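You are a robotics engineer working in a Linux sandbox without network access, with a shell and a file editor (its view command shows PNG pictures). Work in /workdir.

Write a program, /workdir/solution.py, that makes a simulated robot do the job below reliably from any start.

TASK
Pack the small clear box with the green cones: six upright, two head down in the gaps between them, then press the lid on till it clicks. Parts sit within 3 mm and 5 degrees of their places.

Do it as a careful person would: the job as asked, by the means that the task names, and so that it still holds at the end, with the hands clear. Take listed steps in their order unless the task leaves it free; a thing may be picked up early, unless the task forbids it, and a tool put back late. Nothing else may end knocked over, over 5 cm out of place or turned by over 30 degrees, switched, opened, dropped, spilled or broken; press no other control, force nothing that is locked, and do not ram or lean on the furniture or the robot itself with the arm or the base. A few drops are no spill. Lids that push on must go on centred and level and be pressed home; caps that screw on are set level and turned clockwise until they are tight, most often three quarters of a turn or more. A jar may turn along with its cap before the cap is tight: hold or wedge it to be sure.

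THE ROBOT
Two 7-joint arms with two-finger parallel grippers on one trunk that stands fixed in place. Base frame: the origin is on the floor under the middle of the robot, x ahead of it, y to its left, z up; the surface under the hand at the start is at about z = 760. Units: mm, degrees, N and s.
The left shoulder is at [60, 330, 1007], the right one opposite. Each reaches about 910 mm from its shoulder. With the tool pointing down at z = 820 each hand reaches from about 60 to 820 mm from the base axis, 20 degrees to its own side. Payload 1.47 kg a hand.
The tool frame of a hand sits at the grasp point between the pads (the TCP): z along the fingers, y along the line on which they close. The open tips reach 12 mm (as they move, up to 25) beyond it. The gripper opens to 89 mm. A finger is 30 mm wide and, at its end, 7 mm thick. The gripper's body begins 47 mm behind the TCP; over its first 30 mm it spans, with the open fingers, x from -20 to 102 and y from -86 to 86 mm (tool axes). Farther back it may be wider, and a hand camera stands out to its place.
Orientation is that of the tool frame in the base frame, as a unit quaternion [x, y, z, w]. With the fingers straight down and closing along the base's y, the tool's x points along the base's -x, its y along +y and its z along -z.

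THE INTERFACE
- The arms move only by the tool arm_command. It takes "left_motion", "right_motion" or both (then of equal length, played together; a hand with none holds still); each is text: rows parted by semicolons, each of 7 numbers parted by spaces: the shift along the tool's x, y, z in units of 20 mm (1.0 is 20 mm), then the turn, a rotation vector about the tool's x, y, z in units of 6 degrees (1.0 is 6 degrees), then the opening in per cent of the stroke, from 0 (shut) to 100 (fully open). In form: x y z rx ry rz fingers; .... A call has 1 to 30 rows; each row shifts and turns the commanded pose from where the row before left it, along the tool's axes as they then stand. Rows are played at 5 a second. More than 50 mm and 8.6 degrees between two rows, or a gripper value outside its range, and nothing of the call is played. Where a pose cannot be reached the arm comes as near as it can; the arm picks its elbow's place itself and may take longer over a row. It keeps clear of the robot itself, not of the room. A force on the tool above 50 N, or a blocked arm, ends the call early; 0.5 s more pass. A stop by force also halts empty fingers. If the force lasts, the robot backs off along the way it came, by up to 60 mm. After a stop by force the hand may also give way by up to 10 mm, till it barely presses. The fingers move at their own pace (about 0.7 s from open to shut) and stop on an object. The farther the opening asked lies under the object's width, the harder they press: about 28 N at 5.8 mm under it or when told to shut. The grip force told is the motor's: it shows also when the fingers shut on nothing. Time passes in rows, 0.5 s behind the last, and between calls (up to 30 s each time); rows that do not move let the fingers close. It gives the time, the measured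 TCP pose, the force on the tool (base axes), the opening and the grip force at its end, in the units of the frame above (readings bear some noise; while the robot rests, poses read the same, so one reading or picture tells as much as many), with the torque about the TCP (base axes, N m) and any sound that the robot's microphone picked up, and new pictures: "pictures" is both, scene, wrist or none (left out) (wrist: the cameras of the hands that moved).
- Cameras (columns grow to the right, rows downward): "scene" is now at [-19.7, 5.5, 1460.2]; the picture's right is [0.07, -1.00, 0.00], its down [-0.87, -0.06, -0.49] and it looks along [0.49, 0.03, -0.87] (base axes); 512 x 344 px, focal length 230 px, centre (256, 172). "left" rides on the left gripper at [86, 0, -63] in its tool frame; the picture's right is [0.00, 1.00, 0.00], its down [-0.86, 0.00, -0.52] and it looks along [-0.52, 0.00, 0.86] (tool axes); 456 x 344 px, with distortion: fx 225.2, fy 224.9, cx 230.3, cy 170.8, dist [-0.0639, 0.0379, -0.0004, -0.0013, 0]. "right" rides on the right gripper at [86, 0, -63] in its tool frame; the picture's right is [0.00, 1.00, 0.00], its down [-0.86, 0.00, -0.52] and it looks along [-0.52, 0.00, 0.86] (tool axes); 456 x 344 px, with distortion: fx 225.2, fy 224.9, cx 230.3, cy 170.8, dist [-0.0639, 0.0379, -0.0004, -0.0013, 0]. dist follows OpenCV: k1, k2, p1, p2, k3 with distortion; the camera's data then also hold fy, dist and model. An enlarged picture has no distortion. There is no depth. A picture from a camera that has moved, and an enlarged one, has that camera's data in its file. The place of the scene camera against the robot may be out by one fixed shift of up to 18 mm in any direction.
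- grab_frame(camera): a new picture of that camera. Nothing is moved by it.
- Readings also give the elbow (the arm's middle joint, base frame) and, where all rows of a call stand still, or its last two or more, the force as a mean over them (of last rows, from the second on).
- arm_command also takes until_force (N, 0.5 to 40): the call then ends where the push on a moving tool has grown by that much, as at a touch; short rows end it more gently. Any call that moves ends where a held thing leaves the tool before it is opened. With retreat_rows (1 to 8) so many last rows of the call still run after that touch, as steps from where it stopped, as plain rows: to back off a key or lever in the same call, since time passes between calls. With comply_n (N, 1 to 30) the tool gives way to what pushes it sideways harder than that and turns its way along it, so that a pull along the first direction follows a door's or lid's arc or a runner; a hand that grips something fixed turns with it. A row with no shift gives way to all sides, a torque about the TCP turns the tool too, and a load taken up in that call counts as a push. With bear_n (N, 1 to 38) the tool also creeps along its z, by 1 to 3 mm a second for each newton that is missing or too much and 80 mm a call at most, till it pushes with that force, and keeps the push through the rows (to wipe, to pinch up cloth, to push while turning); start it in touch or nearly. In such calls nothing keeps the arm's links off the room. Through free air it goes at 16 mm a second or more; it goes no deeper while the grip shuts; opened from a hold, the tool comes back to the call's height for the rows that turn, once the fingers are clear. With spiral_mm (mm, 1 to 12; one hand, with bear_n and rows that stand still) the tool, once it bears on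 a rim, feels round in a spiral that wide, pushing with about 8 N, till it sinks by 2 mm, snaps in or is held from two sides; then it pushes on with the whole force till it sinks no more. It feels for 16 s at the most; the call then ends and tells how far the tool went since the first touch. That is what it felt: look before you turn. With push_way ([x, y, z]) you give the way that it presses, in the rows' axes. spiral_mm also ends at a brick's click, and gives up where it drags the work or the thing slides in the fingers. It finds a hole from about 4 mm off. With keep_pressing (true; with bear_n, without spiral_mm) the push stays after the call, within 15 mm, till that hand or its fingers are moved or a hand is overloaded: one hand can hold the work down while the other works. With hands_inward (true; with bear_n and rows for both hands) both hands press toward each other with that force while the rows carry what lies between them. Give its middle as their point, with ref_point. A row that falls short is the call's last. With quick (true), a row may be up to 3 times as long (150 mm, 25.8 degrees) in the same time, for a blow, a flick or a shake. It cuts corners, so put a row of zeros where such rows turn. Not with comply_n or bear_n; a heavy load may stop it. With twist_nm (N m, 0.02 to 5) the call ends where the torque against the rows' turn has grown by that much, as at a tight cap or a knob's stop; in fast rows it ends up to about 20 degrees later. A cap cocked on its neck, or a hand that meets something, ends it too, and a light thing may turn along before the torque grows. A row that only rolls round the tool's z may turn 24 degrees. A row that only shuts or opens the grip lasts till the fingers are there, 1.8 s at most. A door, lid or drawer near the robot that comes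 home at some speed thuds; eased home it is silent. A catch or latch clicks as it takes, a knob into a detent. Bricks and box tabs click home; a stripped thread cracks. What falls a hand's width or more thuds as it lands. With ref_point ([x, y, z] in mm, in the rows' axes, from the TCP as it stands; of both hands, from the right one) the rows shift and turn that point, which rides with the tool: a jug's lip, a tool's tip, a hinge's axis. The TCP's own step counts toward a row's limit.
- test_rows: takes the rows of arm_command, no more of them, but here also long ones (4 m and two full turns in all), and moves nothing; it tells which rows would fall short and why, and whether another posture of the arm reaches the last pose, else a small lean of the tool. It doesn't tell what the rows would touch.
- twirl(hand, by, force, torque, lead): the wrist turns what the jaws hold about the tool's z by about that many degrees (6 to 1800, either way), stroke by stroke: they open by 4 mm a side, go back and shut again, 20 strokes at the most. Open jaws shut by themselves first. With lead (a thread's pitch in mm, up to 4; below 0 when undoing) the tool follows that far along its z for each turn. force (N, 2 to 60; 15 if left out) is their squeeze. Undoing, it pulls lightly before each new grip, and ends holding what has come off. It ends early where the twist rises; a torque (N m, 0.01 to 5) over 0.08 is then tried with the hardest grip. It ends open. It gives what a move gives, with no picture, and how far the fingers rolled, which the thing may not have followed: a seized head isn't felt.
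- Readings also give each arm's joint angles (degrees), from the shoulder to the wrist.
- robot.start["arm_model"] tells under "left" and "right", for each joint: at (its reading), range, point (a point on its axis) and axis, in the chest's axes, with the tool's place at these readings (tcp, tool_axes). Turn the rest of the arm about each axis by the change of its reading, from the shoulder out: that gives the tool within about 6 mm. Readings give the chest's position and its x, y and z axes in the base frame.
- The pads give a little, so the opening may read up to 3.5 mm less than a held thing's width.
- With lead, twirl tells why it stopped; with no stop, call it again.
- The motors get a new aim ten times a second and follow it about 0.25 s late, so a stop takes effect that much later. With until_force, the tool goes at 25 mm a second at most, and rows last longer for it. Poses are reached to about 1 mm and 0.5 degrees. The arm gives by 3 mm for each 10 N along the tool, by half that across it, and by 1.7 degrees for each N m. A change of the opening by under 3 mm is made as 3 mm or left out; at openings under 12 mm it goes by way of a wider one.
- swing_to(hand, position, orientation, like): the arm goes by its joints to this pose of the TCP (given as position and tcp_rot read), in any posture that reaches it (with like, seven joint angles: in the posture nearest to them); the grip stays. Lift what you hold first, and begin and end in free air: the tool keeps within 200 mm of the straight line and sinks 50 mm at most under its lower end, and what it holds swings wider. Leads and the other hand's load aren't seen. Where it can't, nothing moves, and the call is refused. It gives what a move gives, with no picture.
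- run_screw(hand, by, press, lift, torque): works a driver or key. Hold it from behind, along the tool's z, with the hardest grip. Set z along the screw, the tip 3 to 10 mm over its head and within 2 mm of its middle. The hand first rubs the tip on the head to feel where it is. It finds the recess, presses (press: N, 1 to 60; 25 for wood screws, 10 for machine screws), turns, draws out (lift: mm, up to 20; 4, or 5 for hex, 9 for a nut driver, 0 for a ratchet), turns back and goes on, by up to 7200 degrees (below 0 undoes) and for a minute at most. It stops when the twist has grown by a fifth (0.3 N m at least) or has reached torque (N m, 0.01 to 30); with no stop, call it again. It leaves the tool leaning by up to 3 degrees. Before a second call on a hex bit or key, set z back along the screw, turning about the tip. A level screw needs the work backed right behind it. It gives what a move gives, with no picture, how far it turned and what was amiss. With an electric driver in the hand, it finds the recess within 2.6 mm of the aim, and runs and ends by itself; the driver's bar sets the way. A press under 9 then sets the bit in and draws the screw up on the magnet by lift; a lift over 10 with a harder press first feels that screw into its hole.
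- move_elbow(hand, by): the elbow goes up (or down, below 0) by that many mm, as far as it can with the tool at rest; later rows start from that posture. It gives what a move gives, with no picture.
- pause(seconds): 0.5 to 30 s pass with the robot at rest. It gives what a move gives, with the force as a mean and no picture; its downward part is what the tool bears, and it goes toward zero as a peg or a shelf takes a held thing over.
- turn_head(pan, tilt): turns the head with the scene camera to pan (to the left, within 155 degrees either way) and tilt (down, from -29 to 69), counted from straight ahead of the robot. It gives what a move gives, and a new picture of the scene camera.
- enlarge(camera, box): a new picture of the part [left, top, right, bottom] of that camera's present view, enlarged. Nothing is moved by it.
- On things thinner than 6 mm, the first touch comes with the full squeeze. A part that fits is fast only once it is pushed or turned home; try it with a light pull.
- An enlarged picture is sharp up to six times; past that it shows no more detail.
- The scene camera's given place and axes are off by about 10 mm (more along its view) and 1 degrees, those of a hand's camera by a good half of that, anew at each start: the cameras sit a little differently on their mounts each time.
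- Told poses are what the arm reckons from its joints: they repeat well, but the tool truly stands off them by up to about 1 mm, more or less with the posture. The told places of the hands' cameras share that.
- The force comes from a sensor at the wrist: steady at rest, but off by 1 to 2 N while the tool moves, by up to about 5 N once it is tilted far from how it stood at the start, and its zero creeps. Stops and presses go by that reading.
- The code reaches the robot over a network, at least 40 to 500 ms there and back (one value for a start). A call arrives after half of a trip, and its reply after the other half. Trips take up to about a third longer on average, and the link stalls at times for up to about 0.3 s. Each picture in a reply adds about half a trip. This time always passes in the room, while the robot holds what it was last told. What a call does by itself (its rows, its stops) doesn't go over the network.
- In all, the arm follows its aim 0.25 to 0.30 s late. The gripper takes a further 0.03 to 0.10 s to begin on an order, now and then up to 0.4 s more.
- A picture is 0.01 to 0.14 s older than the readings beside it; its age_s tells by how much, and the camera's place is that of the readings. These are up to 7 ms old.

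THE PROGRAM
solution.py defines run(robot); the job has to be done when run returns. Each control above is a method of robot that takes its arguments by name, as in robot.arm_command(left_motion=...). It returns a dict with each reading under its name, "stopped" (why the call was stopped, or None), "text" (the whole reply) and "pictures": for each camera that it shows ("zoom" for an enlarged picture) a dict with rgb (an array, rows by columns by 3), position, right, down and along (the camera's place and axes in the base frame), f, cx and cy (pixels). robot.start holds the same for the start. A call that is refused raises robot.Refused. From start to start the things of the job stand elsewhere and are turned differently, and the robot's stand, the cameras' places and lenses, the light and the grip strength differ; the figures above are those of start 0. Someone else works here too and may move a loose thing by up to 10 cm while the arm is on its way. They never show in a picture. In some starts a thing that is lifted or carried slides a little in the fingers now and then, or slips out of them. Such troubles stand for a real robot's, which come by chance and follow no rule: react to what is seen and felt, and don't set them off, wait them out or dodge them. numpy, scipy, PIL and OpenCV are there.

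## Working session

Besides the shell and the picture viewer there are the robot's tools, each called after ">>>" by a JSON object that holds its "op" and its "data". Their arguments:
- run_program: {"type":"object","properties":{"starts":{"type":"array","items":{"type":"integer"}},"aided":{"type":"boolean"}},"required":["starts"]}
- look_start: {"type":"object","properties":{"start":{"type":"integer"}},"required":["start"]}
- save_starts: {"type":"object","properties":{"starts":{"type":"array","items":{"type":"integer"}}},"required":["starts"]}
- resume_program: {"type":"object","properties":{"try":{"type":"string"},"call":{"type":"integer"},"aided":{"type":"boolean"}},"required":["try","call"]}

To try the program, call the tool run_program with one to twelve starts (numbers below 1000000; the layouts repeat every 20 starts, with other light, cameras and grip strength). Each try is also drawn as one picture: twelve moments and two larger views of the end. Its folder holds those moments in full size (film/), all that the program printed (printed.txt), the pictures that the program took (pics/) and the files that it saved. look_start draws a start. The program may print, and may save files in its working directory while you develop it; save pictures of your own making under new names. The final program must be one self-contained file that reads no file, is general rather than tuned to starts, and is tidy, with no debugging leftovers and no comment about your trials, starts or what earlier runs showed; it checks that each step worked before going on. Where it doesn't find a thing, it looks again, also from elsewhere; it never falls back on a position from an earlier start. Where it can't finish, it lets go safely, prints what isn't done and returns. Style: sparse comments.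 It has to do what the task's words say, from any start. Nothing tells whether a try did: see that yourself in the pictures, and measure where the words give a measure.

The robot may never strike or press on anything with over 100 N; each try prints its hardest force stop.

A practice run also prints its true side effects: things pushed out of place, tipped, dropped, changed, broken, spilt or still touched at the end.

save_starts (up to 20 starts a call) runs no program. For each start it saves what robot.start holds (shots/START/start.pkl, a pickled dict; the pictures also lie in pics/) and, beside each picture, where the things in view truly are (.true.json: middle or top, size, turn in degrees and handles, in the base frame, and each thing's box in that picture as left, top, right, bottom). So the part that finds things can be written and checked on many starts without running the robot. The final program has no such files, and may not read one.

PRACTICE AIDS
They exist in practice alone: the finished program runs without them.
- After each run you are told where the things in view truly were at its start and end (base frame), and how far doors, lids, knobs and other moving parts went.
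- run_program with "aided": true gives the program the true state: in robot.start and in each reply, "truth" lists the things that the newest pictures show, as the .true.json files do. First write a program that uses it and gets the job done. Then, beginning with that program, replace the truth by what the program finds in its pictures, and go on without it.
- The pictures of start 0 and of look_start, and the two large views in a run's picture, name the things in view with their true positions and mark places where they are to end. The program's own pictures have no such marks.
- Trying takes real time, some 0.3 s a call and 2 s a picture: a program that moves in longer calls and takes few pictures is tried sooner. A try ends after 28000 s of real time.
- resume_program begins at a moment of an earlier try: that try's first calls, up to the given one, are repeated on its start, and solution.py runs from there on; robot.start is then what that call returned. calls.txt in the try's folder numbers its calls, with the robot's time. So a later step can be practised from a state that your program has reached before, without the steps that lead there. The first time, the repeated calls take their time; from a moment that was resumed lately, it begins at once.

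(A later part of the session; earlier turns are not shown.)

```bash
cd /workdir && cat src/b_view.py
```

```text
GREEN, PALE, BRIGHT = np.array([[-0.8, 1.0, -0.2], [-0.5, 0.5, 0.5], [0.0, 0.6, 0.0]], np.float32)
CLOTH_HUE = np.array([-0.62, -0.22])    # log ratios of green to red and to blue; gives the white balance


def nudge(change):
    return Frame(change[:3], Rotation.from_rotvec(change[3:6], degrees=True).as_matrix())


def told_camera(picture):
    axes = np.column_stack([picture['right'], picture['down'], picture['along']])
    return Frame(picture['position'], Rotation.from_matrix(axes).as_matrix())


def blur(image, sigma):
    return cv2.GaussianBlur(np.asarray(image, np.float32), (0, 0), sigma)


def sample(image, pixels):
    return map_coordinates(image, [pixels[..., 1], pixels[..., 0]], order=1)


def ramp(values, low, high):
    return np.clip((values - low) / (high - low), 0, 1)


class View:
    """A picture, its camera, and which of its pixels are of use."""

    def __init__(self, picture, mount_error=np.zeros(6), cast=(0.0, 0.0)):
        self.rgb = blur(picture['rgb'], 0.7)
        self.size = np.array(self.rgb.shape[1::-1])
        self.f, self.centre = picture['f'], np.array([picture['cx'], picture['cy']]) - 0.5
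        self.told = told_camera(picture)
        self.camera = self.told * nudge(mount_error)
        self.usable = np.pad(np.ones(self.size[::-1] - 4, np.float32), 2)
        red, green, blue = np.log(self.rgb + 8).transpose(2, 0, 1)
        hues = np.stack([green - red, green - blue], -1)
        cloth = hues[(hues[..., 0] < -0.42) & (hues[..., 1] < 0.0) & (self.rgb[..., 0] > 60)]
        self.cast = np.median(cloth, 0) - CLOTH_HUE if len(cloth) > 0.03 * green.size else cast
        self.over_red, self.over_blue = (hues - self.cast).transpose(2, 0, 1)

    def project(self, points):
        seen = self.camera.into(points)
        return seen[..., :2] * self.f / np.maximum(seen[..., 2:], 10) + self.centre

    def on_level(self, pixels, z):
        flat = (np.asarray(pixels, float) - self.centre) / self.f
        rays = np.concatenate([flat, np.ones_like(flat[..., :1])], -1) @ self.camera.axes.T
        return self.camera.origin + rays * (z - self.camera.origin[2]) / np.minimum(rays[..., 2:], -0.02)

    def scale(self, points):
        """Pixels for each mm at the points."""
        return self.f / max(np.mean(self.camera.into(points)[..., 2]), 30)

    def hull(self, points):
        return ConvexHull(self.project(points))

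    def paint(self, points, margin=0.0):
        """The mask of a convex shape, grown by a margin in mm."""
        corners = self.project(points)[:, None] + ring(margin * self.scale(points), 0, 8)[:, :2]
        corners = cv2.convexHull(np.round(corners.reshape(-1, 2) * 8).astype(np.int32))
        return cv2.fillConvexPoly(np.zeros(self.size[::-1], np.float32), corners, 1.0, cv2.LINE_8, 3)

    def without(self, shapes, margin=0.0):
        view = copy(self)
        for points in shapes:
            view.usable = view.usable * (1 - self.paint(points, margin))
        return view

    def shows(self, points):
        return sample(self.usable, self.project(points)) > 0.9

    def share(self, mask, points):
        """The share of a convex shape's usable pixels that a mask covers."""
        painted = self.paint(points) * self.usable
        return np.sum(mask * painted) / max(painted.sum(), 1)

    def ridges(self, scale, softness):
        """Where thin pale lines run."""
        pale = self.rgb @ PALE
        return blur(np.clip(blur(pale, 0.4 * scale) - blur(pale, 1.5 * scale), 0, 6), softness * scale)

    def green(self):
        return np.minimum(ramp(self.over_red, -0.12, 0.0), ramp(self.over_red + self.over_blue, 0.3, 0.55))

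    def wood(self):
        warm = np.minimum(ramp(self.over_red, -0.65, -0.5), ramp(self.over_red, -0.05, -0.13))
        return np.minimum(warm, ramp(self.over_blue, 0.15, 0.3))

    def cloth(self):
        return np.minimum(ramp(self.over_red, -0.3, -0.45), ramp(self.over_blue, 0.25, 0.1))

    def pale(self):
        grey = np.minimum(ramp(self.over_red, -0.43, -0.31), ramp(self.over_blue, 0.35, 0.2))
        return np.minimum(grey, ramp(self.rgb[..., 1], 55, 75))


def walk(hull, count):
    """Evenly spaced points on a convex outline and the outward normals there."""
    corners = hull.points[np.append(hull.vertices, hull.vertices[0])]
    run = np.concatenate([[0], np.cumsum(np.linalg.norm(np.diff(corners, axis=0), axis=1))])
    at = (np.arange(count) + 0.5) * run[-1] / count
    points = np.column_stack([np.interp(at, run, corners[:, 0]), np.interp(at, run, corners[:, 1])])
    way = np.roll(points, -1, 0) - np.roll(points, 1, 0)
    return points, way[:, ::-1] * [1, -1] / np.linalg.norm(way, axis=1, keepdims=True)


def beads(line, count):
    """Evenly spaced points on a level, closed line."""
    return np.column_stack([walk(ConvexHull(line[:, :2]), count)[0], np.full(count, line[0, 2])])


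class Outline:
    """The outline of a convex shape in one view: a step in a colour or, with a width, a thin line."""
    COUNT = 120

    def __init__(self, view, colour, shell, width=0.0):
        self.view, self.shell, self.width = view, shell, width
        self.image = view.rgb @ colour

    def trace(self, frame, reach):
        points = frame.out(self.shell)
        self.scale, self.middle = self.view.scale(points), self.view.project(points.mean(0))
        pixels, normals = walk(self.view.hull(points), self.COUNT)
        reach = max(reach * self.scale, 2.5)
        steps = np.linspace(-reach, reach, int(6 * reach) | 1)
        lines = pixels[:, None] + steps[:, None] * normals[:, None]
        side = normals[:, None] * max(self.width * self.scale, 1.6)
        if self.width:
            inner, middle, outer = (sample(self.image, lines + k * side) for k in (-1, 0, 1))
            answer = middle - (inner + outer) / 2 - 0.25 * np.abs(inner - outer)
        else:
            answer = sample(self.image, lines - side / 2) - sample(self.image, lines + side / 2)
        best = np.argmax(answer * (1 - 0.5 * (steps / reach) ** 2), 1)
        rows = np.arange(self.COUNT)
        for _ in range(3):
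            around = np.clip(best[:, None] + [-1, 0, 1], 0, len(steps) - 1)
            best = around[rows, np.argmax(answer[rows[:, None], around], 1)]
        self.pixels = lines[rows, best]
        self.visible = np.minimum(sample(self.view.usable, pixels), sample(self.view.usable, self.pixels)) > 0.9
        self.weights = ramp(answer[rows, best], 3, 13) * self.visible * (np.abs(steps[best]) < reach)

    def misses(self, frame):
        """The traced pixels' distances from the shape's outline, in units of their usual scatter."""
        sides = self.view.hull(frame.out(self.shell)).equations
        return np.max(self.pixels @ sides[:, :2].T + sides[:, 2], 1) / max(0.25 * self.scale, 0.5)

    def agreement(self, frame):
        found = (np.abs(self.misses(frame)) < 2.2) & (self.weights > 0.2)
        return found.sum() / max(self.visible.sum(), 0.3 * self.COUNT)


def descend(residuals, change):
    for _ in range(4):
        now = residuals(change)
        slopes = np.column_stack([residuals(change + 0.01 * e) - now for e in np.eye(len(change))]) / 0.01
        step = np.linalg.lstsq(slopes, now, rcond=None)[0]
        trials = (change - share * step for share in (1, 0.4, 0.1))
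        change = next((trial for trial in trials if np.sum(residuals(trial) ** 2) < now @ now), change)
    return change


def settle(outlines, place, doubt, change, lenience):
    """The change, of about the size of doubt, for which place(change) puts the shapes on the traced pixels."""
    def residuals(trial):
        frame = place(trial)
        misses = np.concatenate([outline.misses(frame) for outline in outlines])
        damped = np.sign(misses) * lenience * np.sqrt(np.log1p((misses / lenience) ** 2))
        return np.concatenate([trial / doubt, 0.6 * damped * np.concatenate([o.weights for o in outlines])])

    return descend(residuals, change)


def fit(outlines, place, doubt, reach):
    """The frame in which the shapes lie on their outlines, and the share of these that agrees with it."""
    change = np.zeros(len(doubt))
    for span in (reach, max(0.6 * reach, 1.0), max(0.3 * reach, 1.0), 1.0):
        for outline in outlines:
            outline.trace(place(change), span)
        change = settle(outlines, place, doubt, change, 1.2 * span)
    frame = place(change)
    return frame, np.mean([outline.agreement(frame) for outline in outlines])


def sliding(frame):
    """Placements by a shift and a turn about the vertical."""
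    return lambda change: frame.moved(change[:3], UP * change[3])


def floating(frame, pivot, hand):
    """Placements by a shift and a turn about a pivot, both along the hand's axes."""
    def place(change):
        middle = Frame(frame.out(pivot), frame.axes).moved(hand.axes @ change[:3], hand.axes @ change[3:])
        return middle * Frame(-np.asarray(pivot), np.eye(3))
    return place


def rim_outline(view):
    return Outline(view, PALE, RIM_LINE, 1.3)


def cone_outlines(view):
    return [Outline(view, GREEN, CONE_SHELL)]


def lid_outlines(view, squash=1.0):
    return [Outline(view, PALE, LID_SHELL * squash), Outline(view, PALE, LID_LINE * squash, 1.5)]


def find_rim(view, box, radius, turns):
    """Searches round a guess for the box's rim; gives the box, the agreement and the traced outline."""
    middle = box.out(UP * RIM)
    ridge, line = view.ridges(view.scale(box.origin), 0.9), beads(RIM_LINE, 48)
    steps = np.arange(-radius, radius + 1, 2)
    sight = middle - view.camera.origin
    shifts = np.vstack([grid(steps, steps, [0]) + share * sight for share in (-0.045, 0, 0.045)])
    guesses = []
    for turn in turns:
        scores = sample(ridge, view.project(shifts[:, None] + box.moved(0, UP * turn).out(line))).mean(1)
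        guesses.append((scores.max(), box.moved(shifts[np.argmax(scores)], UP * turn)))
    found = []
    for _, guess in sorted(guesses, key=lambda item: -item[0])[:3]:
        outline = rim_outline(view)
        rim, agreement = fit([outline], sliding(guess), [0.04 * np.linalg.norm(sight)] * 3 + [4], 3.0)
        spot = view.on_level(view.project(rim.out(UP * RIM)), middle[2]) - UP * RIM
        found.append((Frame(spot, rim.axes), agreement, outline))
    return max(found, key=lambda item: item[1])


def calibrate(outlines, box, box_doubt, mount_doubt):
    """From traced rims: the box, the error of the camera's mount, and the agreement in each view."""
    def place(change):
        for outline in outlines:
            outline.view.camera = outline.view.told * nudge(change[4:])
        return sliding(box)(change)

    def off_centre(change):
        middle = place(change).out(UP * RIM)
        return np.concatenate([change / doubt] + [o.view.project(middle) - o.middle for o in outlines])

    doubt = np.concatenate([box_doubt, np.repeat(mount_doubt, 3)])
    change = descend(off_centre, np.zeros(10))
    for lenience in (30, 8, 2):
        change = settle(outlines, place, doubt, change, lenience)
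    frame = place(change)
    return frame, change[4:], [outline.agreement(frame) for outline in outlines]


def jig_spots(view):
    """Places where something of the jig's size and colour lies on the cloth, likeliest first."""
    xs, ys = np.arange(100, 1000, 4), np.arange(-700, 700, 4)
    points = grid(xs, ys, [TABLE + JIG_TOP]).reshape(len(ys), len(xs), 3)
    wood, cloth = (sample(mask, view.project(points)) for mask in (view.wood(), view.cloth()))
    radius = 4 * np.hypot(*np.mgrid[-24:25, -24:25])
    inner, outer = (part / part.sum() for part in (1.0 * (radius < 48), 1.0 * (radius > 70) * (radius < 96)))
    score = cv2.filter2D(wood, -1, inner) * cv2.filter2D(cloth, -1, outer) - cv2.filter2D(wood, -1, outer) / 2
    spots = []
    while score.max() > 0.05 and len(spots) < 5:
        spots.append(points[np.unravel_index(np.argmax(score), score.shape)] - UP * JIG_TOP)
        score[np.linalg.norm(points - spots[-1], axis=2) < 70] = 0
    return spots


def in_jig(view, box):
    return sample(view.wood(), view.project(box.out(rounded((46, 34), 1, JIG_TOP)))).mean() > 0.4


def leaflet_gap(view, box):
    """How far behind the box's middle the cloth ends at the leaflet's foot."""
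    vs = np.arange(48, 170)
    points = box.out(grid(np.arange(-120, 121, 8), vs, [0])).reshape(len(vs), -1, 3)
    cloth = np.convolve(sample(view.cloth(), view.project(points)).mean(1), np.ones(12) / 12, 'same')
    return vs[6 + np.argmax(np.append(cloth[6:-6] < 0.2, True))] - 6.0


def best_match(view, evidence, window, shell, guess, height):
    """Slides a guess over the table to where its mask gathers most evidence; gives that sum and the frame."""
    corners = view.project(guess.out(shell))
    corner = np.floor(corners.min(0))
    size = np.ceil(corners.max(0) - corner).astype(int) + 1
    outline = cv2.convexHull(np.round((corners - corner) * 8).astype(np.int32))
    stamp = cv2.fillConvexPoly(np.zeros(size[::-1], np.float32), outline, 1.0, cv2.LINE_8, 3)
    low, high = window
    part = np.pad(evidence, size[::-1, None])[low[1]:high[1] + 2 * size[1], low[0]:high[0] + 2 * size[0]]
    _, score, _, at = cv2.minMaxLoc(cv2.matchTemplate(part, stamp, cv2.TM_CCORR))
    middle = corners.mean(0)
    ends = view.on_level([middle, middle + at + low - size - corner], guess.origin[2] + height)
    return score, guess.moved(ends[1] - ends[0])


def find_things(view, mask, shell, outlines, kinds, height, level):
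    """Explains a mask's patches by things on the table; kinds(spot) lists groups of guesses for one there."""
    evidence = ((2 * mask - 1) * view.usable).astype(np.float32)
    count, labels, boxes, centres = cv2.connectedComponentsWithStats((blur(evidence, 1) > 0.2).astype(np.uint8))
    found = []
    for patch in 1 + np.argsort(-boxes[1:, 4]):
        area = 0.2 * np.ptp(shell[:, 0]) * np.ptp(shell[:, 1])
        if boxes[patch, 4] < area * view.scale(view.on_level(centres[patch], level)) ** 2:
            continue
        for _ in range(4):
            pixels = np.argwhere((labels == patch) & (evidence > 0))[:, ::-1]
            spot = view.on_level(pixels.mean(0), level + height) - UP * height if len(pixels) else None
            if spot is None or len(pixels) < area * view.scale(spot) ** 2:
                break
            window, fits = (pixels.min(0), pixels.max(0)), []
            for guesses in kinds(spot):
                _, guess = max((best_match(view, evidence, window, shell, g, height) for g in guesses),
                               key=lambda match: match[0])
                fits.append(fit(outlines(view), sliding(guess), [4, 4, 0.3, 8], 3.0))
            thing, agreement = max(fits, key=lambda item: item[1] + 0.06 * stands(item[0]))
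            painted = view.paint(thing.out(shell))
            if agreement > 0.5 and np.sum(evidence * painted) > 0.05 * painted.sum():
                found.append((thing, agreement))
                view = view.without([thing.out(shell)], 1.0)
            evidence = evidence * (1 - view.paint(thing.out(shell), 1.5))
    return found


def find_cones(view, level):
    def kinds(spot):
        return [standing_cone(spot)], [lying_cone(spot, yaw) for yaw in range(0, 360, 15)]
    return find_things(view, view.green(), CONE_SHELL, cone_outlines, kinds, 12.0, level)


def find_lids(view, level):
    def kinds(spot):
        return [[Frame.level(spot, yaw) for yaw in range(0, 180, 6)]]
    return find_things(view, view.pale(), LID_SHELL, lid_outlines, kinds, 10.0, level)


def cone_at(view, guess, others):
    """The cone that a view from above shows within a few mm of a guess in the box, or None."""
    upright = stands(guess)
    top = Outline(view, BRIGHT, ring(3.9, 39.3) if upright else ring(10.1, 0.7))
    sides = cone_outlines(view.without([other.out(CONE_SHELL) for other in others], 1.0)) if upright else []
    cone, _ = fit([top] + sides, sliding(guess), [1.5, 1.5, 0.1, 1], 2.8)
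    found = top.agreement(cone) > (0.35 if upright else 0.65) and view.share(view.green(), cone.out(CONE_SHELL)) > 0.72
    return cone if found else None


def search(misfit, points, centre, spread):
    """Placements of the points, shifted and turned from a frame by up to the spread, with the least misfit."""
    def cost(changes):
        turns = Rotation.from_rotvec(changes[:, 3:], degrees=True).as_matrix()
        return misfit(centre.out(points @ turns.transpose(0, 2, 1) + changes[:, None, :3]))

    random = np.random.default_rng(0)
    trials = random.uniform(-1, 1, (30000, 6)) * spread
    best = trials[np.argsort(np.concatenate([cost(part) for part in np.split(trials, 10)]))[:80]]
    for size in np.geomspace(7, 0.7, 12):
        trials = best[:, None] + random.normal(size=(80, 30, 6)) * size * [1, 1, 1, 2, 2, 2]
        trials[:, 0] = best
        costs = cost(trials.reshape(-1, 6)).reshape(80, 30)
        best = trials[np.arange(80), np.argmin(costs, 1)]
    found = []
    for change in best[np.argsort(costs.min(1))]:
        frame = centre * nudge(change)
        if all(np.linalg.norm(frame.out(points) - other.out(points), axis=1).max() > 7 for other in found):
            found.append(frame)
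    return found[:4]


def unexplained(view, cones, region):
    """The pixels of green patches in a convex region that none of the cones accounts for."""
    known = view.without([cone.out(CONE_SHELL) for cone in cones], 2.0)
    size = int(3 * view.scale(region)) | 1
    patches = (view.green() * known.usable * view.paint(region) > 0.5).astype(np.uint8)
    pixels = np.argwhere(cv2.morphologyEx(patches, cv2.MORPH_OPEN, np.ones((size, size), np.uint8)))[:, ::-1]
    return pixels if len(pixels) > 30 * view.scale(region) ** 2 else pixels[:0]


def find_stray(views, cones, region, sunk):
    """A cone, lying in any way, that explains green patches in several views; sunk(points) tells how deep in
    other things points are."""
    stations = np.linspace(4, 36, 7)
    radii = cone_radius(stations)
    inner = np.minimum(radii, CONE_LENGTH / 2 - np.abs(stations - CONE_LENGTH / 2)) - 1
    axis = np.outer(stations - CONE_LENGTH / 2, UP)
    clues = []
    for view in views:
        size = int(3 * view.scale(region)) | 1
        green = ((view.green() > 0.4) | (view.usable < 0.5)).astype(np.uint8)
        green = cv2.morphologyEx(green, cv2.MORPH_CLOSE, np.ones((size, size), np.uint8))
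        depth = cv2.distanceTransform(green, cv2.DIST_L2, 3) - cv2.distanceTransform(1 - green, cv2.DIST_L2, 3)
        pixels = unexplained(view, cones, region)
        clues.append((view, depth, pixels[::len(pixels) // 40 + 1]))
    if sum(len(pixels) > 0 for _, _, pixels in clues) < 2:
        return None

    def misfit(points):
        total = np.mean(np.clip(sunk(points, inner), 0, 5) ** 2, 1)
        for view, depth, pixels in clues:
            at, scale = view.project(points), view.f / view.camera.into(points)[..., 2]
            total += np.mean(np.clip(inner - sample(depth, at) / scale, 0, 5) ** 2, 1)
            if len(pixels):
                gaps = np.linalg.norm(pixels[:, None, None] - at, axis=3) / scale - radii
                total += np.mean(np.clip(gaps.min(2), 0, 5) ** 2, 0)
        return total

    spots = [view.on_level(pixels, TABLE + 28) for view, _, pixels in clues if len(pixels)]
    centre = Frame(np.median(np.vstack(spots), 0), np.eye(3))
    outlines = [cone_outlines(view.without([cone.out(CONE_SHELL) for cone in cones], 1.0))[0] for view in views]
    fits = []
    for guess in search(misfit, axis, centre, [35, 35, 32, 150, 150, 150]):
        place = floating(guess.moved(-guess.z * CONE_LENGTH / 2), UP * CONE_LENGTH / 2, centre)
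        cone, agreement = fit(outlines, place, [2, 2, 2, 7, 7, 7], 3.5)
        fits.append((agreement - 0.02 * misfit(cone_middle(cone) + (axis @ cone.axes.T)[None])[0], cone))
    quality, cone = max(fits, key=lambda item: item[0])
    return cone if quality > -0.3 else None


def find_lid_near(views, guess, box):
    """The lid, lying in any way, within a short fall from a level guess; also the agreement of its outlines."""
    ridges = []
    for view in views:
        scale = view.scale(box.origin)
        rim = view.paint(box.out(RIM_LINE), 2.5) - view.paint(box.out(RIM_LINE * [0.93, 0.9, 1]))
        ridges.append(view.ridges(scale, 1.2) * (1 - 0.8 * blur(rim, scale)) * view.usable)
    lines = np.vstack([beads(LID_LINE, 28), beads(rounded((39.2, 28.0), 10.5, 1.5), 28)])

    def misfit(points):
        return -sum(sample(ridge, view.project(points)).mean(1) for view, ridge in zip(views, ridges))

    outlines = [outline for view in views for outline in lid_outlines(view)]
    fits = [fit(outlines, floating(lid, UP * 10, box), [2, 2, 2, 4, 4, 4], 3.5)
            for lid in search(misfit, lines, guess, [35, 35, 22, 35, 35, 30])]
    return max(fits, key=lambda item: item[1])


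class Eye:
    """A camera that gives enlarged pictures of chosen places."""

    def __init__(self, robot, name):
        self.robot, self.name = robot, name
        self.whole = View(robot.start['pictures'][name])
        self.error, self.cast = np.zeros(6), self.whole.cast

    def look(self, points, told):
        self.whole.camera = told * nudge(self.error)
        pixels = np.clip(self.whole.project(points), 0, self.whole.size)
        middle, half = (pixels.min(0) + pixels.max(0)) / 2, np.maximum(np.ptp(pixels, axis=0) / 2 + 5, 25)
        box = np.clip([middle - half, middle + half], 0, self.whole.size).astype(int).ravel().tolist()
        view = View(self.robot.enlarge(camera=self.name, box=box)['pictures']['zoom'], self.error, self.cast)
        self.cast = view.cast
        return view
```

```bash
cd /workdir && cat src/c_arm.py src/d_table.py
```

```text
UPRIGHT_POSTURE = [0.0, -47.0, 0.0, 141.0, 0.0, 88.0, -165.0]


def finger_reach(opening):
    """How far the finger tips stand beyond the TCP."""
    return np.interp(opening, [0, 18, 36, 53, 71, 89], [24.9, 25.3, 24.5, 22.3, 18.5, 12.3])


def hand_shape(narrow, wide):
    """Points on the hand while its opening stays in a range, and the sideways room that each one needs."""
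    tip = max(finger_reach(narrow), finger_reach(wide))
    across = np.linspace(-15, 15, 11)
    inner, outer = narrow / 2, wide / 2

    def both(low, high, count):
        ys = np.linspace(low, high, count)
        return np.concatenate([ys, -ys])

    parts = [(grid(across, both(inner, outer + 7, 5), [tip]), 1.0),
             (grid([-15, 15], both(inner, outer + 7, 5), tip - np.arange(3, 15, 3)), 1.0),
             (grid(across[::2], both(inner + 3, outer + 12, 3), tip - np.array([14, 22])), 3.0),
             (grid([-19, 0, 19], both(inner + 5, outer + 22, 3), tip - np.array([32, 45])), 6.0),
             (grid([-20, 0, 20], both(10, outer + 42, 5), [-40, -55]), 8.0),
             (grid([-38, 0, 38], np.linspace(-54, 54, 5), [-60, -90, -120]), 14.0),
             (grid([70, 86, 103], [-14, 0, 14], [-45, -63, -82]), 10.0),
             (np.vstack([ring(60, z, 8) for z in (-160, -210, -260, -300)]), 25.0)]
    return np.vstack([p for p, _ in parts]), np.concatenate([np.full(len(p), room) for p, room in parts])


def finger_shapes(opening):
    tip, inner = finger_reach(opening), opening / 2
    blade = grid([-15, 14.5], [inner, inner + 7.5], [tip, tip - 60])
    knuckle = np.vstack([grid([-15, 15], [inner + 3, inner + 12], [tip - 15]),
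                         grid([-19, 19], [inner + 3, inner + 22], [tip - 50])])
    return [shape * [1, side, 1] for shape in (blade, knuckle) for side in (1, -1)]


class Arm:
    def __init__(self, robot, side):
        self.robot, self.side = robot, side
        start = robot.start
        model = start['arm_model'][side]
        chest = Frame(start['chest position'], np.transpose(start['chest axes']))
        self.model_joints = np.array(model['at'], float)
        self.model_tool = chest * Frame(model['tcp'], np.transpose(model['tool_axes']))
        self.limits = np.array(model['range'], float)
        self.joint_points = chest.out(model['point'])
        self.joint_axes = np.array([unit(chest.axes @ axis) for axis in model['axis']])
        self.sign = 1 if side == 'left' else -1
        self.parking = np.array([300.0, 380.0 * self.sign, 1050.0, 20.0 * self.sign, 0.0, 0.0])
        self.aim = np.zeros(6)
        self.read(start)
        self.aim, self.parked_joints = self.pose.copy(), self.joints
        self.opening = STROKE
        self.load = self.load_shell = None      # the held thing in the tool frame, and its shape
        self.drift = np.zeros(2)                # how far ahead and to the left of their aim its cones end
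        self.heard = ''
        self.eye = Eye(robot, side)
        self.mount = self.frame.inverse() * self.eye.whole.told
        self.calibrated = False

    def read(self, reply):
        axes = Rotation.from_quat(reply[self.side + '_tcp_rot']).as_matrix()
        self.pose = pose_of(Frame(reply[self.side + '_position'], axes), self.aim[3])
        self.joints = np.array(reply[self.side + '_joint angles'], float)
        self.force = np.array(reply[self.side + '_contact_force'], float)
        self.width = reply[self.side + '_gripper_width']
        self.squeeze = reply[self.side + '_grip_force']

    @property
    def frame(self):
        return Frame.of_hand(self.pose)

    def grips(self):
        return self.width > self.opening + 1.0

    def look(self, points):
        """A picture of the points, with the fingers masked; its hand is the tool frame at that moment."""
        view = self.eye.look(points, self.frame * self.mount)
        view.hand = view.told * self.mount.inverse()
        return view.without([view.hand.out(shape) for shape in finger_shapes(self.width)])

    def yaws(self, yaw, period=360.0):
        """The yaws equal to the given one, up to the period, that the wrist may be able to take."""
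        return self.sign * np.arange((self.sign * yaw + 70) % period - 70, 345, period)

    def forward(self, joints):
        count = len(joints)
        axes, shift = np.tile(np.eye(3), (count, 1, 1)), np.zeros((count, 3))
        points, ways = [], []
        for k, (point, way) in enumerate(zip(self.joint_points, self.joint_axes)):
            points.append(axes @ point + shift)
            ways.append(axes @ way)
            turn = Rotation.from_rotvec(np.outer(joints[:, k] - self.model_joints[k], way), degrees=True)
            axes = axes @ turn.as_matrix()
            shift = points[-1] - axes @ point
        tcp = axes @ self.model_tool.origin + shift
        jacobian = np.stack([np.hstack([np.cross(w, tcp - p) / 250, w]) for p, w in zip(points, ways)], -1)
        return tcp, axes @ self.model_tool.axes, jacobian

    def strain(self, poses):
        """How awkward each pose is for the arm: 0 at ease, infinite out of reach."""
        poses = np.atleast_2d(poses)
        joints = np.tile(self.parked_joints, (len(poses), 1))
        for share in np.minimum(np.arange(1, 37) / 26, 1):
            goal = self.parking + share * (poses - self.parking)
            tcp, axes, jacobian = self.forward(joints)
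            turn = Rotation.from_matrix(attitude(goal) @ axes.transpose(0, 2, 1)).as_rotvec()
            miss = np.hstack([(goal[:, :3] - tcp) / 250, turn])
            pull = np.radians(self.parked_joints - joints) * [0.1, 0.03, 0.1, 0, 0.03, 0, 0]
            across = jacobian.transpose(0, 2, 1)
            rest = miss[..., None] - jacobian @ pull[..., None]
            change = pull + (across @ np.linalg.solve(jacobian @ across + 0.002 * np.eye(6), rest))[..., 0]
            joints = np.clip(joints + np.clip(np.degrees(change), -20, 20), *self.limits.T)
        spare = np.minimum(joints - self.limits[:, 0], self.limits[:, 1] - joints)
        cost = np.sum((np.maximum(30 - spare, 0) / [12, 12, 12, 25, 12, 12, 12]) ** 2, 1)
        cost += (np.maximum(60 - joints[:, 3], 0) / 12) ** 2 + (np.maximum(20 - joints[:, 5], 0) / 30) ** 2
        return np.where((np.linalg.norm(miss, axis=1) < 0.008) & (joints[:, 3] > 32), cost, np.inf)

    def rows(self, way):
        rows, last = [], self.aim
        for pose in way:
            axes = attitude(last)
            turn = Rotation.from_matrix(axes.T @ attitude(pose)).as_rotvec(degrees=True)
            rows.append([*((pose[:3] - last[:3]) @ axes / 20), *(turn / 6), 100 * self.opening / STROKE])
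            last = pose
        return {self.side + '_motion': '; '.join(' '.join(f'{x:.5f}' for x in row) for row in rows)}

    def subdivide(self, path, step, turn):
        way, last = [], self.aim
        for pose in path:
            change = pose - last
            count = int(np.ceil(max(np.linalg.norm(change[:3]) / step, np.linalg.norm(change[3:]) / turn, 0.1)))
            way += [last + change * (k + 1) / count for k in range(count)]
            last = pose
        return way

    def reaches(self, *paths):
        poses = [path[k] for path in paths for k in np.unique(np.linspace(0, len(path) - 1, 5).round().astype(int))]
        try:
            return 'fall short' not in self.robot.test_rows(**self.rows(self.subdivide(poses, 500, 100)))['text']
        except self.robot.Refused:
            return False

    def move(self, path, step=45.0, touch=None, rest=0, bearing=False):
        """Moves through the poses; returns True where it was ended by a touch of the given force."""
        way = self.subdivide(path, step, 8.0)
        way += [way[-1]] * rest
        options = {'until_force': touch} if touch else {}
        while way:
            part, way = way[:30], way[30:]
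            reply = self.robot.arm_command(**self.rows(part), **options)
            first, self.aim = self.aim, part[-1].copy()
            self.read(reply)
            self.heard += ' ' + str(reply.get('heard') or '')
            why = reply['stopped'] or ''
            if self.load is not None and ('left the tool' in why or not self.grips()):
                self.aim = self.pose.copy()
                raise Trouble('the held thing left the fingers')
            if 'as much as was asked' in why:
                line = np.vstack([np.linspace(a, b, 40) for a, b in zip([first] + part, part)])
                self.aim = line[np.argmin(np.linalg.norm(line - self.pose, axis=1))]
                return True
            if why or 'out of reach' in reply['text']:
                self.aim = self.pose.copy()
                if 'left the tool' not in why:
                    raise Trouble(f'the {self.side} arm did not get through: {why or "out of reach"}')
                way = self.subdivide(part[np.argmin(np.linalg.norm(part - self.pose, axis=1)):], step, 8.0) + way
        if not bearing:
            far = np.linalg.norm(self.pose[:3] - self.aim[:3]) > 3
            self.aim += (self.pose - self.aim) * (1.0 if far else 0.2)
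        return False

    def unwind(self):
        """Takes the parking pose with the elbow over the shoulder, from where the arm reaches best."""
        turn = Rotation.from_matrix(attitude(self.parking)).as_quat()
        self.aim = self.parking.copy()
        try:
            self.read(self.robot.swing_to(hand=self.side, position=self.parking[:3].tolist(),
                                          orientation=turn.tolist(), like=UPRIGHT_POSTURE))
        except self.robot.Refused:
            pass
        self.aim, self.parked_joints = self.pose.copy(), self.joints

    def set_opening(self, opening):
        self.opening = min(opening, STROKE)
        self.move([self.aim], rest=1, bearing=True)

    def lower(self, goal, touch=3.0, last=12.0):
        """Goes straight down, taking the arm's play out on the way; returns True on a touch."""
        if self.aim[2] - goal[2] > last + 4:
            if self.move([raised(goal, last)], step=5, touch=touch):
                return True
            goal = goal + 0.7 * (self.aim - self.pose) * [1, 1, 1, 0, 0, 0]
        return self.move([goal], step=2, touch=touch)


class Table:
    """What is known to stand on the table, and how much room that leaves the hands."""

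    def __init__(self):
        self.box = None     # level frame on the table under the box: x along it, y towards the leaflet
        self.lid = None     # origin in the middle of its open side
        self.loose = []     # cones that are not in their places
        self.packed = {}    # place in the box -> cone
        self.leaflet_gap = LEAFLET_GAP

    def cones(self):
        return self.loose + list(self.packed.values())

    def beyond(self, point, half):
        """How far a point lies outside a rectangle round the box's middle."""
        return np.max(np.abs(self.box.into(point)[..., :2]) - half, -1)

    def in_box(self, cone):
        return self.beyond(cone_middle(cone), BOX_HALF) < 5

    def at_jig(self, cone):
        return self.beyond(cone_middle(cone), JIG_HALF) < 16

    def move_box(self, box):
        shift = box * self.box.inverse()
        self.packed = {place: shift * cone for place, cone in self.packed.items()}
        self.loose = [shift * cone if self.in_box(cone) else cone for cone in self.loose]
        self.box = box

    def remove(self, cone):
        self.loose = [other for other in self.loose if apart(other, cone) > 5]
        self.packed = {place: other for place, other in self.packed.items() if apart(other, cone) > 5}

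    def model(self, place):
        """A cone as it is to stand in a place of the box."""
        foot = self.box.out([*place, FLOOR])
        return standing_cone(foot) if place in SLOTS else Frame.along(foot + UP * CONE_LENGTH, -UP)

    def leaflet(self):
        foot, top = self.leaflet_gap, self.leaflet_gap + LEAFLET_HEIGHT / LEAFLET_RISE
        return [self.box.out(np.vstack([grid([u, u + 110], [foot], [0]), grid([u, u + 110], [top], [LEAFLET_HEIGHT])]))
                for u in range(-220, 220, 110)]

    def jig(self, margin=0.0):
        """The space of the jig with its box."""
        base, top = np.add(JIG_HALF, margin), np.add(BOX_HALF, margin)
        return self.box.out(np.vstack([rounded(base, 1, 0), rounded(base, 1, JIG_TOP), rounded(top, 5, 52 + margin)]))

    def in_range(self, point):
        u, v, _ = self.box.into(point)
        return abs(u) < 340 and -330 < v < self.leaflet_gap + (0 if abs(u) < 220 else 90)

    def ground(self, points, room):
        """How high the table, the jig, the box or the leaflet reach within each point's room."""
        leaflet = np.clip((self.box.into(points)[..., 1] + room - self.leaflet_gap) * LEAFLET_RISE, 0, LEAFLET_HEIGHT)
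        wall = self.beyond(points, BOX_HALF)
        box = np.where(wall > room, JIG_TOP, np.where(wall > -room - 2.5, RIM, FLOOR))
        return self.box.origin[2] + np.maximum(leaflet, box * (self.beyond(points, JIG_HALF) < room + 1))

    def sunk(self, points, radii):
        """How deep balls round the points reach into the ground and into the known cones."""
        depth = self.ground(points, 0.0) + radii - points[..., 2]
        for cone in self.cones():
            local = cone.into(points)
            inside = cone_radius(local[..., 2]) - np.linalg.norm(local[..., :2], axis=-1)
            depth = np.maximum(depth, radii + np.minimum(inside, 20 - np.abs(local[..., 2] - 20)))
        return depth

    def heights(self, points, room, skip):
        """How high the things reach that lie within each point's room."""
        top = self.ground(points, room)
        if self.lid is not None and self.lid is not skip:
            at_lid = np.max(np.abs(self.lid.into(points)[:, :2]) - LID_HALF, 1) < room + 2
            top[at_lid] = np.maximum(top[at_lid], self.lid.out(LID_SHELL)[:, 2].max())
        for cone in self.cones():
            if skip is not None and np.linalg.norm(cone.origin - skip.origin) < 5:
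                continue
            doubt = 0.0 if self.in_box(cone) else 3.0
            near = np.flatnonzero(np.linalg.norm((points - cone_middle(cone))[:, :2], axis=1) < room + 35)
            for station in np.linspace(0, CONE_LENGTH, 11):
                centre, radius = cone.out([0, 0, station]), cone_radius(station)
                off = np.linalg.norm((points[near] - centre)[:, :2], axis=1) - room[near] - doubt
                bulge = np.sqrt(np.maximum(radius ** 2 - np.maximum(off, 0) ** 2, 0) * max(1 - cone.z[2] ** 2, 0))
                top[near] = np.maximum(top[near], np.where(off < radius, centre[2] + bulge, 0))
        return top

    def headroom(self, poses, shape, skip=None, wider=0.0, floor=0.0):
        """For each pose, by how much the hand clears the things and the given height over the table."""
        poses = np.atleast_2d(poses)
        points, room = shape
        world = points @ attitude(poses).transpose(0, 2, 1) + poses[:, None, :3]
        top = self.heights(world.reshape(-1, 3), np.tile(room + wider, len(poses)), skip)
        return (world[..., 2] - np.maximum(top, self.box.origin[2] + floor).reshape(len(poses), -1)).min(1)

    def aloft(self, poses, shape):
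        """The poses, raised as far as needed to travel over everything."""
        poses = np.array(poses, float, ndmin=2)
        poses[:, 2] += np.maximum(7 - self.headroom(poses, shape, wider=10.0, floor=CONE_LENGTH + 3), 0)
        return poses

    def route(self, start, goal, shape):
        change = goal - start
        count = int(max(np.linalg.norm(change[:3]) / 20, np.linalg.norm(change[3:]) / 7.5)) + 2
        way = self.aloft(np.linspace(start, goal, count), shape)
        crest = np.argmax(way[:, 2] - np.linspace(start[2], goal[2], count))
        way[:crest + 1, 2] = np.maximum(way[:crest + 1, 2], np.linspace(way[0, 2], way[crest, 2], crest + 1))
        way[crest:, 2] = np.maximum(way[crest:, 2], np.linspace(way[crest, 2], way[-1, 2], count - crest))
        return list(way) + [goal]

    def free_spot(self):
        """A place on the cloth in front of the box with nothing near, in the box's frame."""
        spots = grid(np.arange(-90, 130, 10), np.arange(-140, -85, 10), [0])
        others = [cone_middle(cone) for cone in self.cones()] + [self.box.origin]
        others += [] if self.lid is None else list(self.lid.out(LID_SHELL))
        room = np.linalg.norm((self.box.out(spots)[:, None] - np.array(others))[..., :2], axis=2).min(1)
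        return spots[np.argmin(0.1 * np.linalg.norm(spots - [0, -110, 0], axis=1) - np.minimum(room, 70))]


def with_load(shape, points):
    return np.vstack([shape[0], points]), np.concatenate([shape[1], np.zeros(len(points))])


def lean_in_hand(held):
    """The angle from the fingers' direction to a held thing's z, in the sense of the hand's tilt."""
    return np.degrees(np.arctan2(-held.z[0], held.z[2]))


def grip_width(held):
    points = held.out(CONE_SKIN)
    return np.ptp(points[(np.abs(points[:, 0]) < 15) & (points[:, 2] < finger_reach(15)), 1])


class Grasp:
    """One way to take a thing: the arm, its pose, the openings, and how the thing then sits in the hand."""

    def __init__(self, arm, pick, thing, width, slack, cost):
        self.arm, self.pick, self.width, self.opening, self.cost = arm, pick, width, width + slack, cost
        self.held = Frame.of_hand(pick).inverse() * thing
        self.put = self.hover = None

    def follow(self, thing, turn):
        """Moves the pick along with a thing that was seen a little beside where it was thought to be."""
        self.pick = pose_at(thing.origin, self.held.origin, self.pick[3] + turn, self.pick[4])


UPRIGHT, LYING, HEAD_DOWN, ANYHOW = 180.0, 90.0 - TAPER, 0.0, None


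class Goal:
    """Where a cone is to go, in the box's frame, and its axis' angle from straight down there."""

    def __init__(self, table, spot, lean, place=None):
        self.table, self.spot, self.lean, self.place = table, np.array(spot, float), lean, place
        self.station = {UPRIGHT: 0.0, HEAD_DOWN: CONE_LENGTH}.get(lean, CONE_LENGTH / 2)
        self.fall = {UPRIGHT: 2.5, HEAD_DOWN: 24.0}.get(lean, 8.0)

    @classmethod
    def in_box(cls, table, place):
        """Upright cones go a little off the walls, and those head down a little apart."""
        lean, spread = (UPRIGHT, 0.97) if place in SLOTS else (HEAD_DOWN, 1.04)
        return cls(table, [spread * place[0], spread * place[1], FLOOR], lean, place)

    def tilt_for(self, held):
        if self.lean is ANYHOW:
            return 0.0
        return min((wrap(side * self.lean - lean_in_hand(held)) for side in (1, -1)), key=abs)

    def pose_for(self, held, yaw):
        spot = self.table.box.out(self.spot)
        pose = pose_at(spot, held.out([0, 0, self.station]), yaw, self.tilt_for(held))
        return raised(pose, spot[2] - (Frame.of_hand(pose) * held).out(CONE_SHELL)[:, 2].min())


def cone_holds(table, arm, cone, goal):
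    """Yaw, tilt, the point of the cone that the finger tips reach, its offsets along their edge, and a cost."""
    offsets = sorted(np.arange(-10, 11.0), key=abs)
    across = arm.yaws(table.box.yaw, 30) if abs(cone.z[2]) > 0.97 else arm.yaws(azimuth(cone.z), 180)
    if stands(cone) and goal.lean == UPRIGHT:
        for tilt in (0, 10, -10, 18, -18, 27, -27):
            x = np.clip(0.6 * tilt, -8, 8)
            point = cone.out([0, 0, 30.5 + (15 - abs(x)) * np.sin(np.radians(abs(tilt)))])
            for yaw in arm.yaws(table.box.yaw, 15):
                yield yaw, tilt, point, [x] if tilt else [0, 5, -5, 9, -9], (tilt / 14) ** 2
    elif goal.lean is ANYHOW:
        lengthwise = arm.yaws(azimuth(cone.z) + 90, 180) if abs(cone.z[2]) < 0.35 else []
        ways = [(yaw, station, station / 20) for yaw in across for station in (6, 15, 24, 31)]
        for yaw, station, cost in ways + [(yaw, 20, 2.0) for yaw in lengthwise]:
            for tilt in (0, 18, -18, 35, -35):
                for depth in (4.0, 1.0):
                    point = cone.out([0, 0, station]) + attitude([0, 0, 0, yaw, tilt, 0])[:, 2] * depth
                    yield yaw, tilt, point, [0, 5, -5, 10, -10], cost + (tilt / 25) ** 2 + 3 / depth
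    else:
        for yaw in across:
            for tilt in range(-60, 61, 5):
                along = cone.z @ attitude([0, 0, 0, yaw, tilt, 0])[:, 2]
                if abs(along) > 0.4:
                    yield yaw, tilt, cone.out([0, 0, 6.0 if along > 0 else 24.0]), offsets, (tilt / 40) ** 2


def cone_grasps(table, arm, cone, goal):
    """Ways to take the cone that leave the hand room and let it be turned as the goal asks."""
    grasps = []
    for yaw, tilt, point, offsets, cost in cone_holds(table, arm, cone, goal):
        picks = np.array([pose_at(point, [x, 0, finger_reach(15)], yaw, tilt) for x in offsets])
        held = Frame.of_hand(picks[0]).inverse() * cone
        if abs(goal.tilt_for(held)) > 62:
            continue
        widest = grip_width(held)
        for slack, wider, extra in ((13.0, 4.0, 0.0), (9.0, 2.0, 1.5), (4.5, 0.0, 3.0)):
            clear = np.flatnonzero(table.headroom(picks, hand_shape(widest, widest + slack), cone, wider) > 1.5)
            if len(clear):
                pick = picks[clear[0]]
                width = grip_width(Frame.of_hand(pick).inverse() * cone)
                if width < widest + slack - 3:
                    grasps.append(Grasp(arm, pick, cone, width, widest + slack - width, cost + extra + clear[0] / 10))
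                break
    return grasps


def cone_puts(table, yaws, held, width, goal, skip=None):
    """Poses in which the held cone can be let go at the goal, and their costs."""
    poses = np.array([goal.pose_for(held, yaw) for yaw in yaws])
    shape = hand_shape(width, width + 5)
    fall = np.maximum(0.5 - table.headroom(poses, shape, skip), 0)
    safe_fall = np.maximum(0.5 - table.headroom(poses, shape, skip, wider=1.0), 0)
    poses[:, 2] += np.where(safe_fall <= goal.fall, safe_fall, fall)
    cost = 0.35 * safe_fall + 2.0 * (safe_fall > goal.fall) + (poses[:, 4] / 40) ** 2
    if goal.lean == UPRIGHT:
        cost += (wrap(poses[:, 3] - table.box.yaw, 90) / 40) ** 2
    return poses[fall <= goal.fall], cost[fall <= goal.fall]


def effort(arm, poses, rise):
    """The arm's strain at the poses and at the given height over them."""
    if not len(poses):
        return np.zeros(0)
    return np.maximum(*np.split(arm.strain(np.vstack([poses, raised(poses, rise)])), 2))


def turning(a, b):
    return (np.abs(a[..., 3] - b[..., 3]) + np.abs(a[..., 4] - b[..., 4])) / 120


def cone_plans(table, arm, cone, goal):
    grasps = cone_grasps(table, arm, cone, goal)
    for grasp, strain in zip(grasps, effort(arm, np.array([grasp.pick for grasp in grasps]), 45)):
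        grasp.cost += strain
    puts, plans = {}, []
    for grasp in sorted(grasps, key=lambda grasp: grasp.cost):
        kind = tuple(np.round([*cone_middle(grasp.held) / 2, lean_in_hand(grasp.held) / 3]))
        if not np.isfinite(grasp.cost) or (kind not in puts and len(puts) > 15 and plans):
            continue
        if kind not in puts:
            poses, cost = cone_puts(table, arm.yaws(table.box.yaw, 15), grasp.held, grasp.width, goal, skip=cone)
            puts[kind] = poses, cost + effort(arm, poses, 50)
        poses, cost = puts[kind]
        if np.isfinite(cost).any():
            cost = cost + turning(poses, grasp.pick)
            grasp.put = poses[np.argmin(cost)]
            grasp.cost += cost.min()
            plans.append(grasp)
    return plans


def lid_pose(held, seat, yaw):
    """The hand pose, near the given yaw, that sets the held lid level and square on the seat."""
    poses = [pose_of(seat.moved(0, UP * turn) * held.inverse(), yaw) for turn in (0, 180)]
    return min(poses, key=lambda pose: abs(pose[3] - yaw))


def lid_plans(table, arm, seat):
    lid, plans = table.lid, []
    for turn, width, slack, cost in ((0, 53.0, 22.0, 0.0), (0, 53.0, 11.0, 3.0), (90, 76.0, 12.8, 4.0)):
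        shape = hand_shape(width - 8, width + slack)
        for yaw in arm.yaws(lid.yaw + turn, 180):
            slope = wrap(180 - lean_in_hand(Frame.of_hand(np.array([0, 0, 0, yaw, 0, 0])).inverse() * lid))
            for tilt in (0, 12, -12, 20, -20, 28, -28, 36, -36, 44, -44):
                x = np.clip(0.5 * tilt, -7, 7)
                height = 5.5 + (15 - abs(x)) * np.sin(np.radians(abs(tilt)))
                pick = pose_at(lid.out([0, 0, height]), [x, 0, finger_reach(width - 4)], yaw, tilt - slope)
                lift = max(1.5 - table.headroom(pick, shape, skip=lid)[0], 0)
                for spin in (0, 180, -180) if lift < 4 else ():
                    grasp = Grasp(arm, raised(pick, lift), lid, width, slack, cost + lift + (tilt / 16) ** 2)
                    grasp.put = lid_pose(grasp.held, seat, yaw + spin)
                    if table.headroom(grasp.put, hand_shape(width, width + 12), skip=lid)[0] > -8:
                        plans.append(grasp)
    picks, puts = (np.array([getattr(plan, name) for plan in plans]).reshape(-1, 6) for name in ('pick', 'put'))
    for plan, cost in zip(plans, effort(arm, picks, 50) + effort(arm, puts, 50) + turning(picks, puts)):
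        plan.cost += cost
    return [plan for plan in plans if np.isfinite(plan.cost)]


def viewpoints(table, arm, target):
    """Poses from which the hand camera sees a point, the direction of each view, and the strain."""
    poses = []
    for yaw in arm.yaws(table.box.yaw, 30):
        for tilt in (-35, -25, -15, -5, 5, 15, 30):
            for lean, distance in ((25, 140), (25, 200), (12, 165)):
                sight = np.array([-np.sin(np.radians(lean)), 0, np.cos(np.radians(lean))])
                poses.append(pose_at(target, arm.mount.origin + distance * sight, yaw, tilt))
    poses = np.array(poses)
    sights = target - poses[:, :3] - attitude(poses) @ arm.mount.origin
    strain = arm.strain(poses)
    good = (table.headroom(poses, hand_shape(0, STROKE), wider=12.0, floor=58.0) > 5) & (strain < 4)
    return poses[good], sights[good] / np.linalg.norm(sights[good], axis=1, keepdims=True), strain[good]
```

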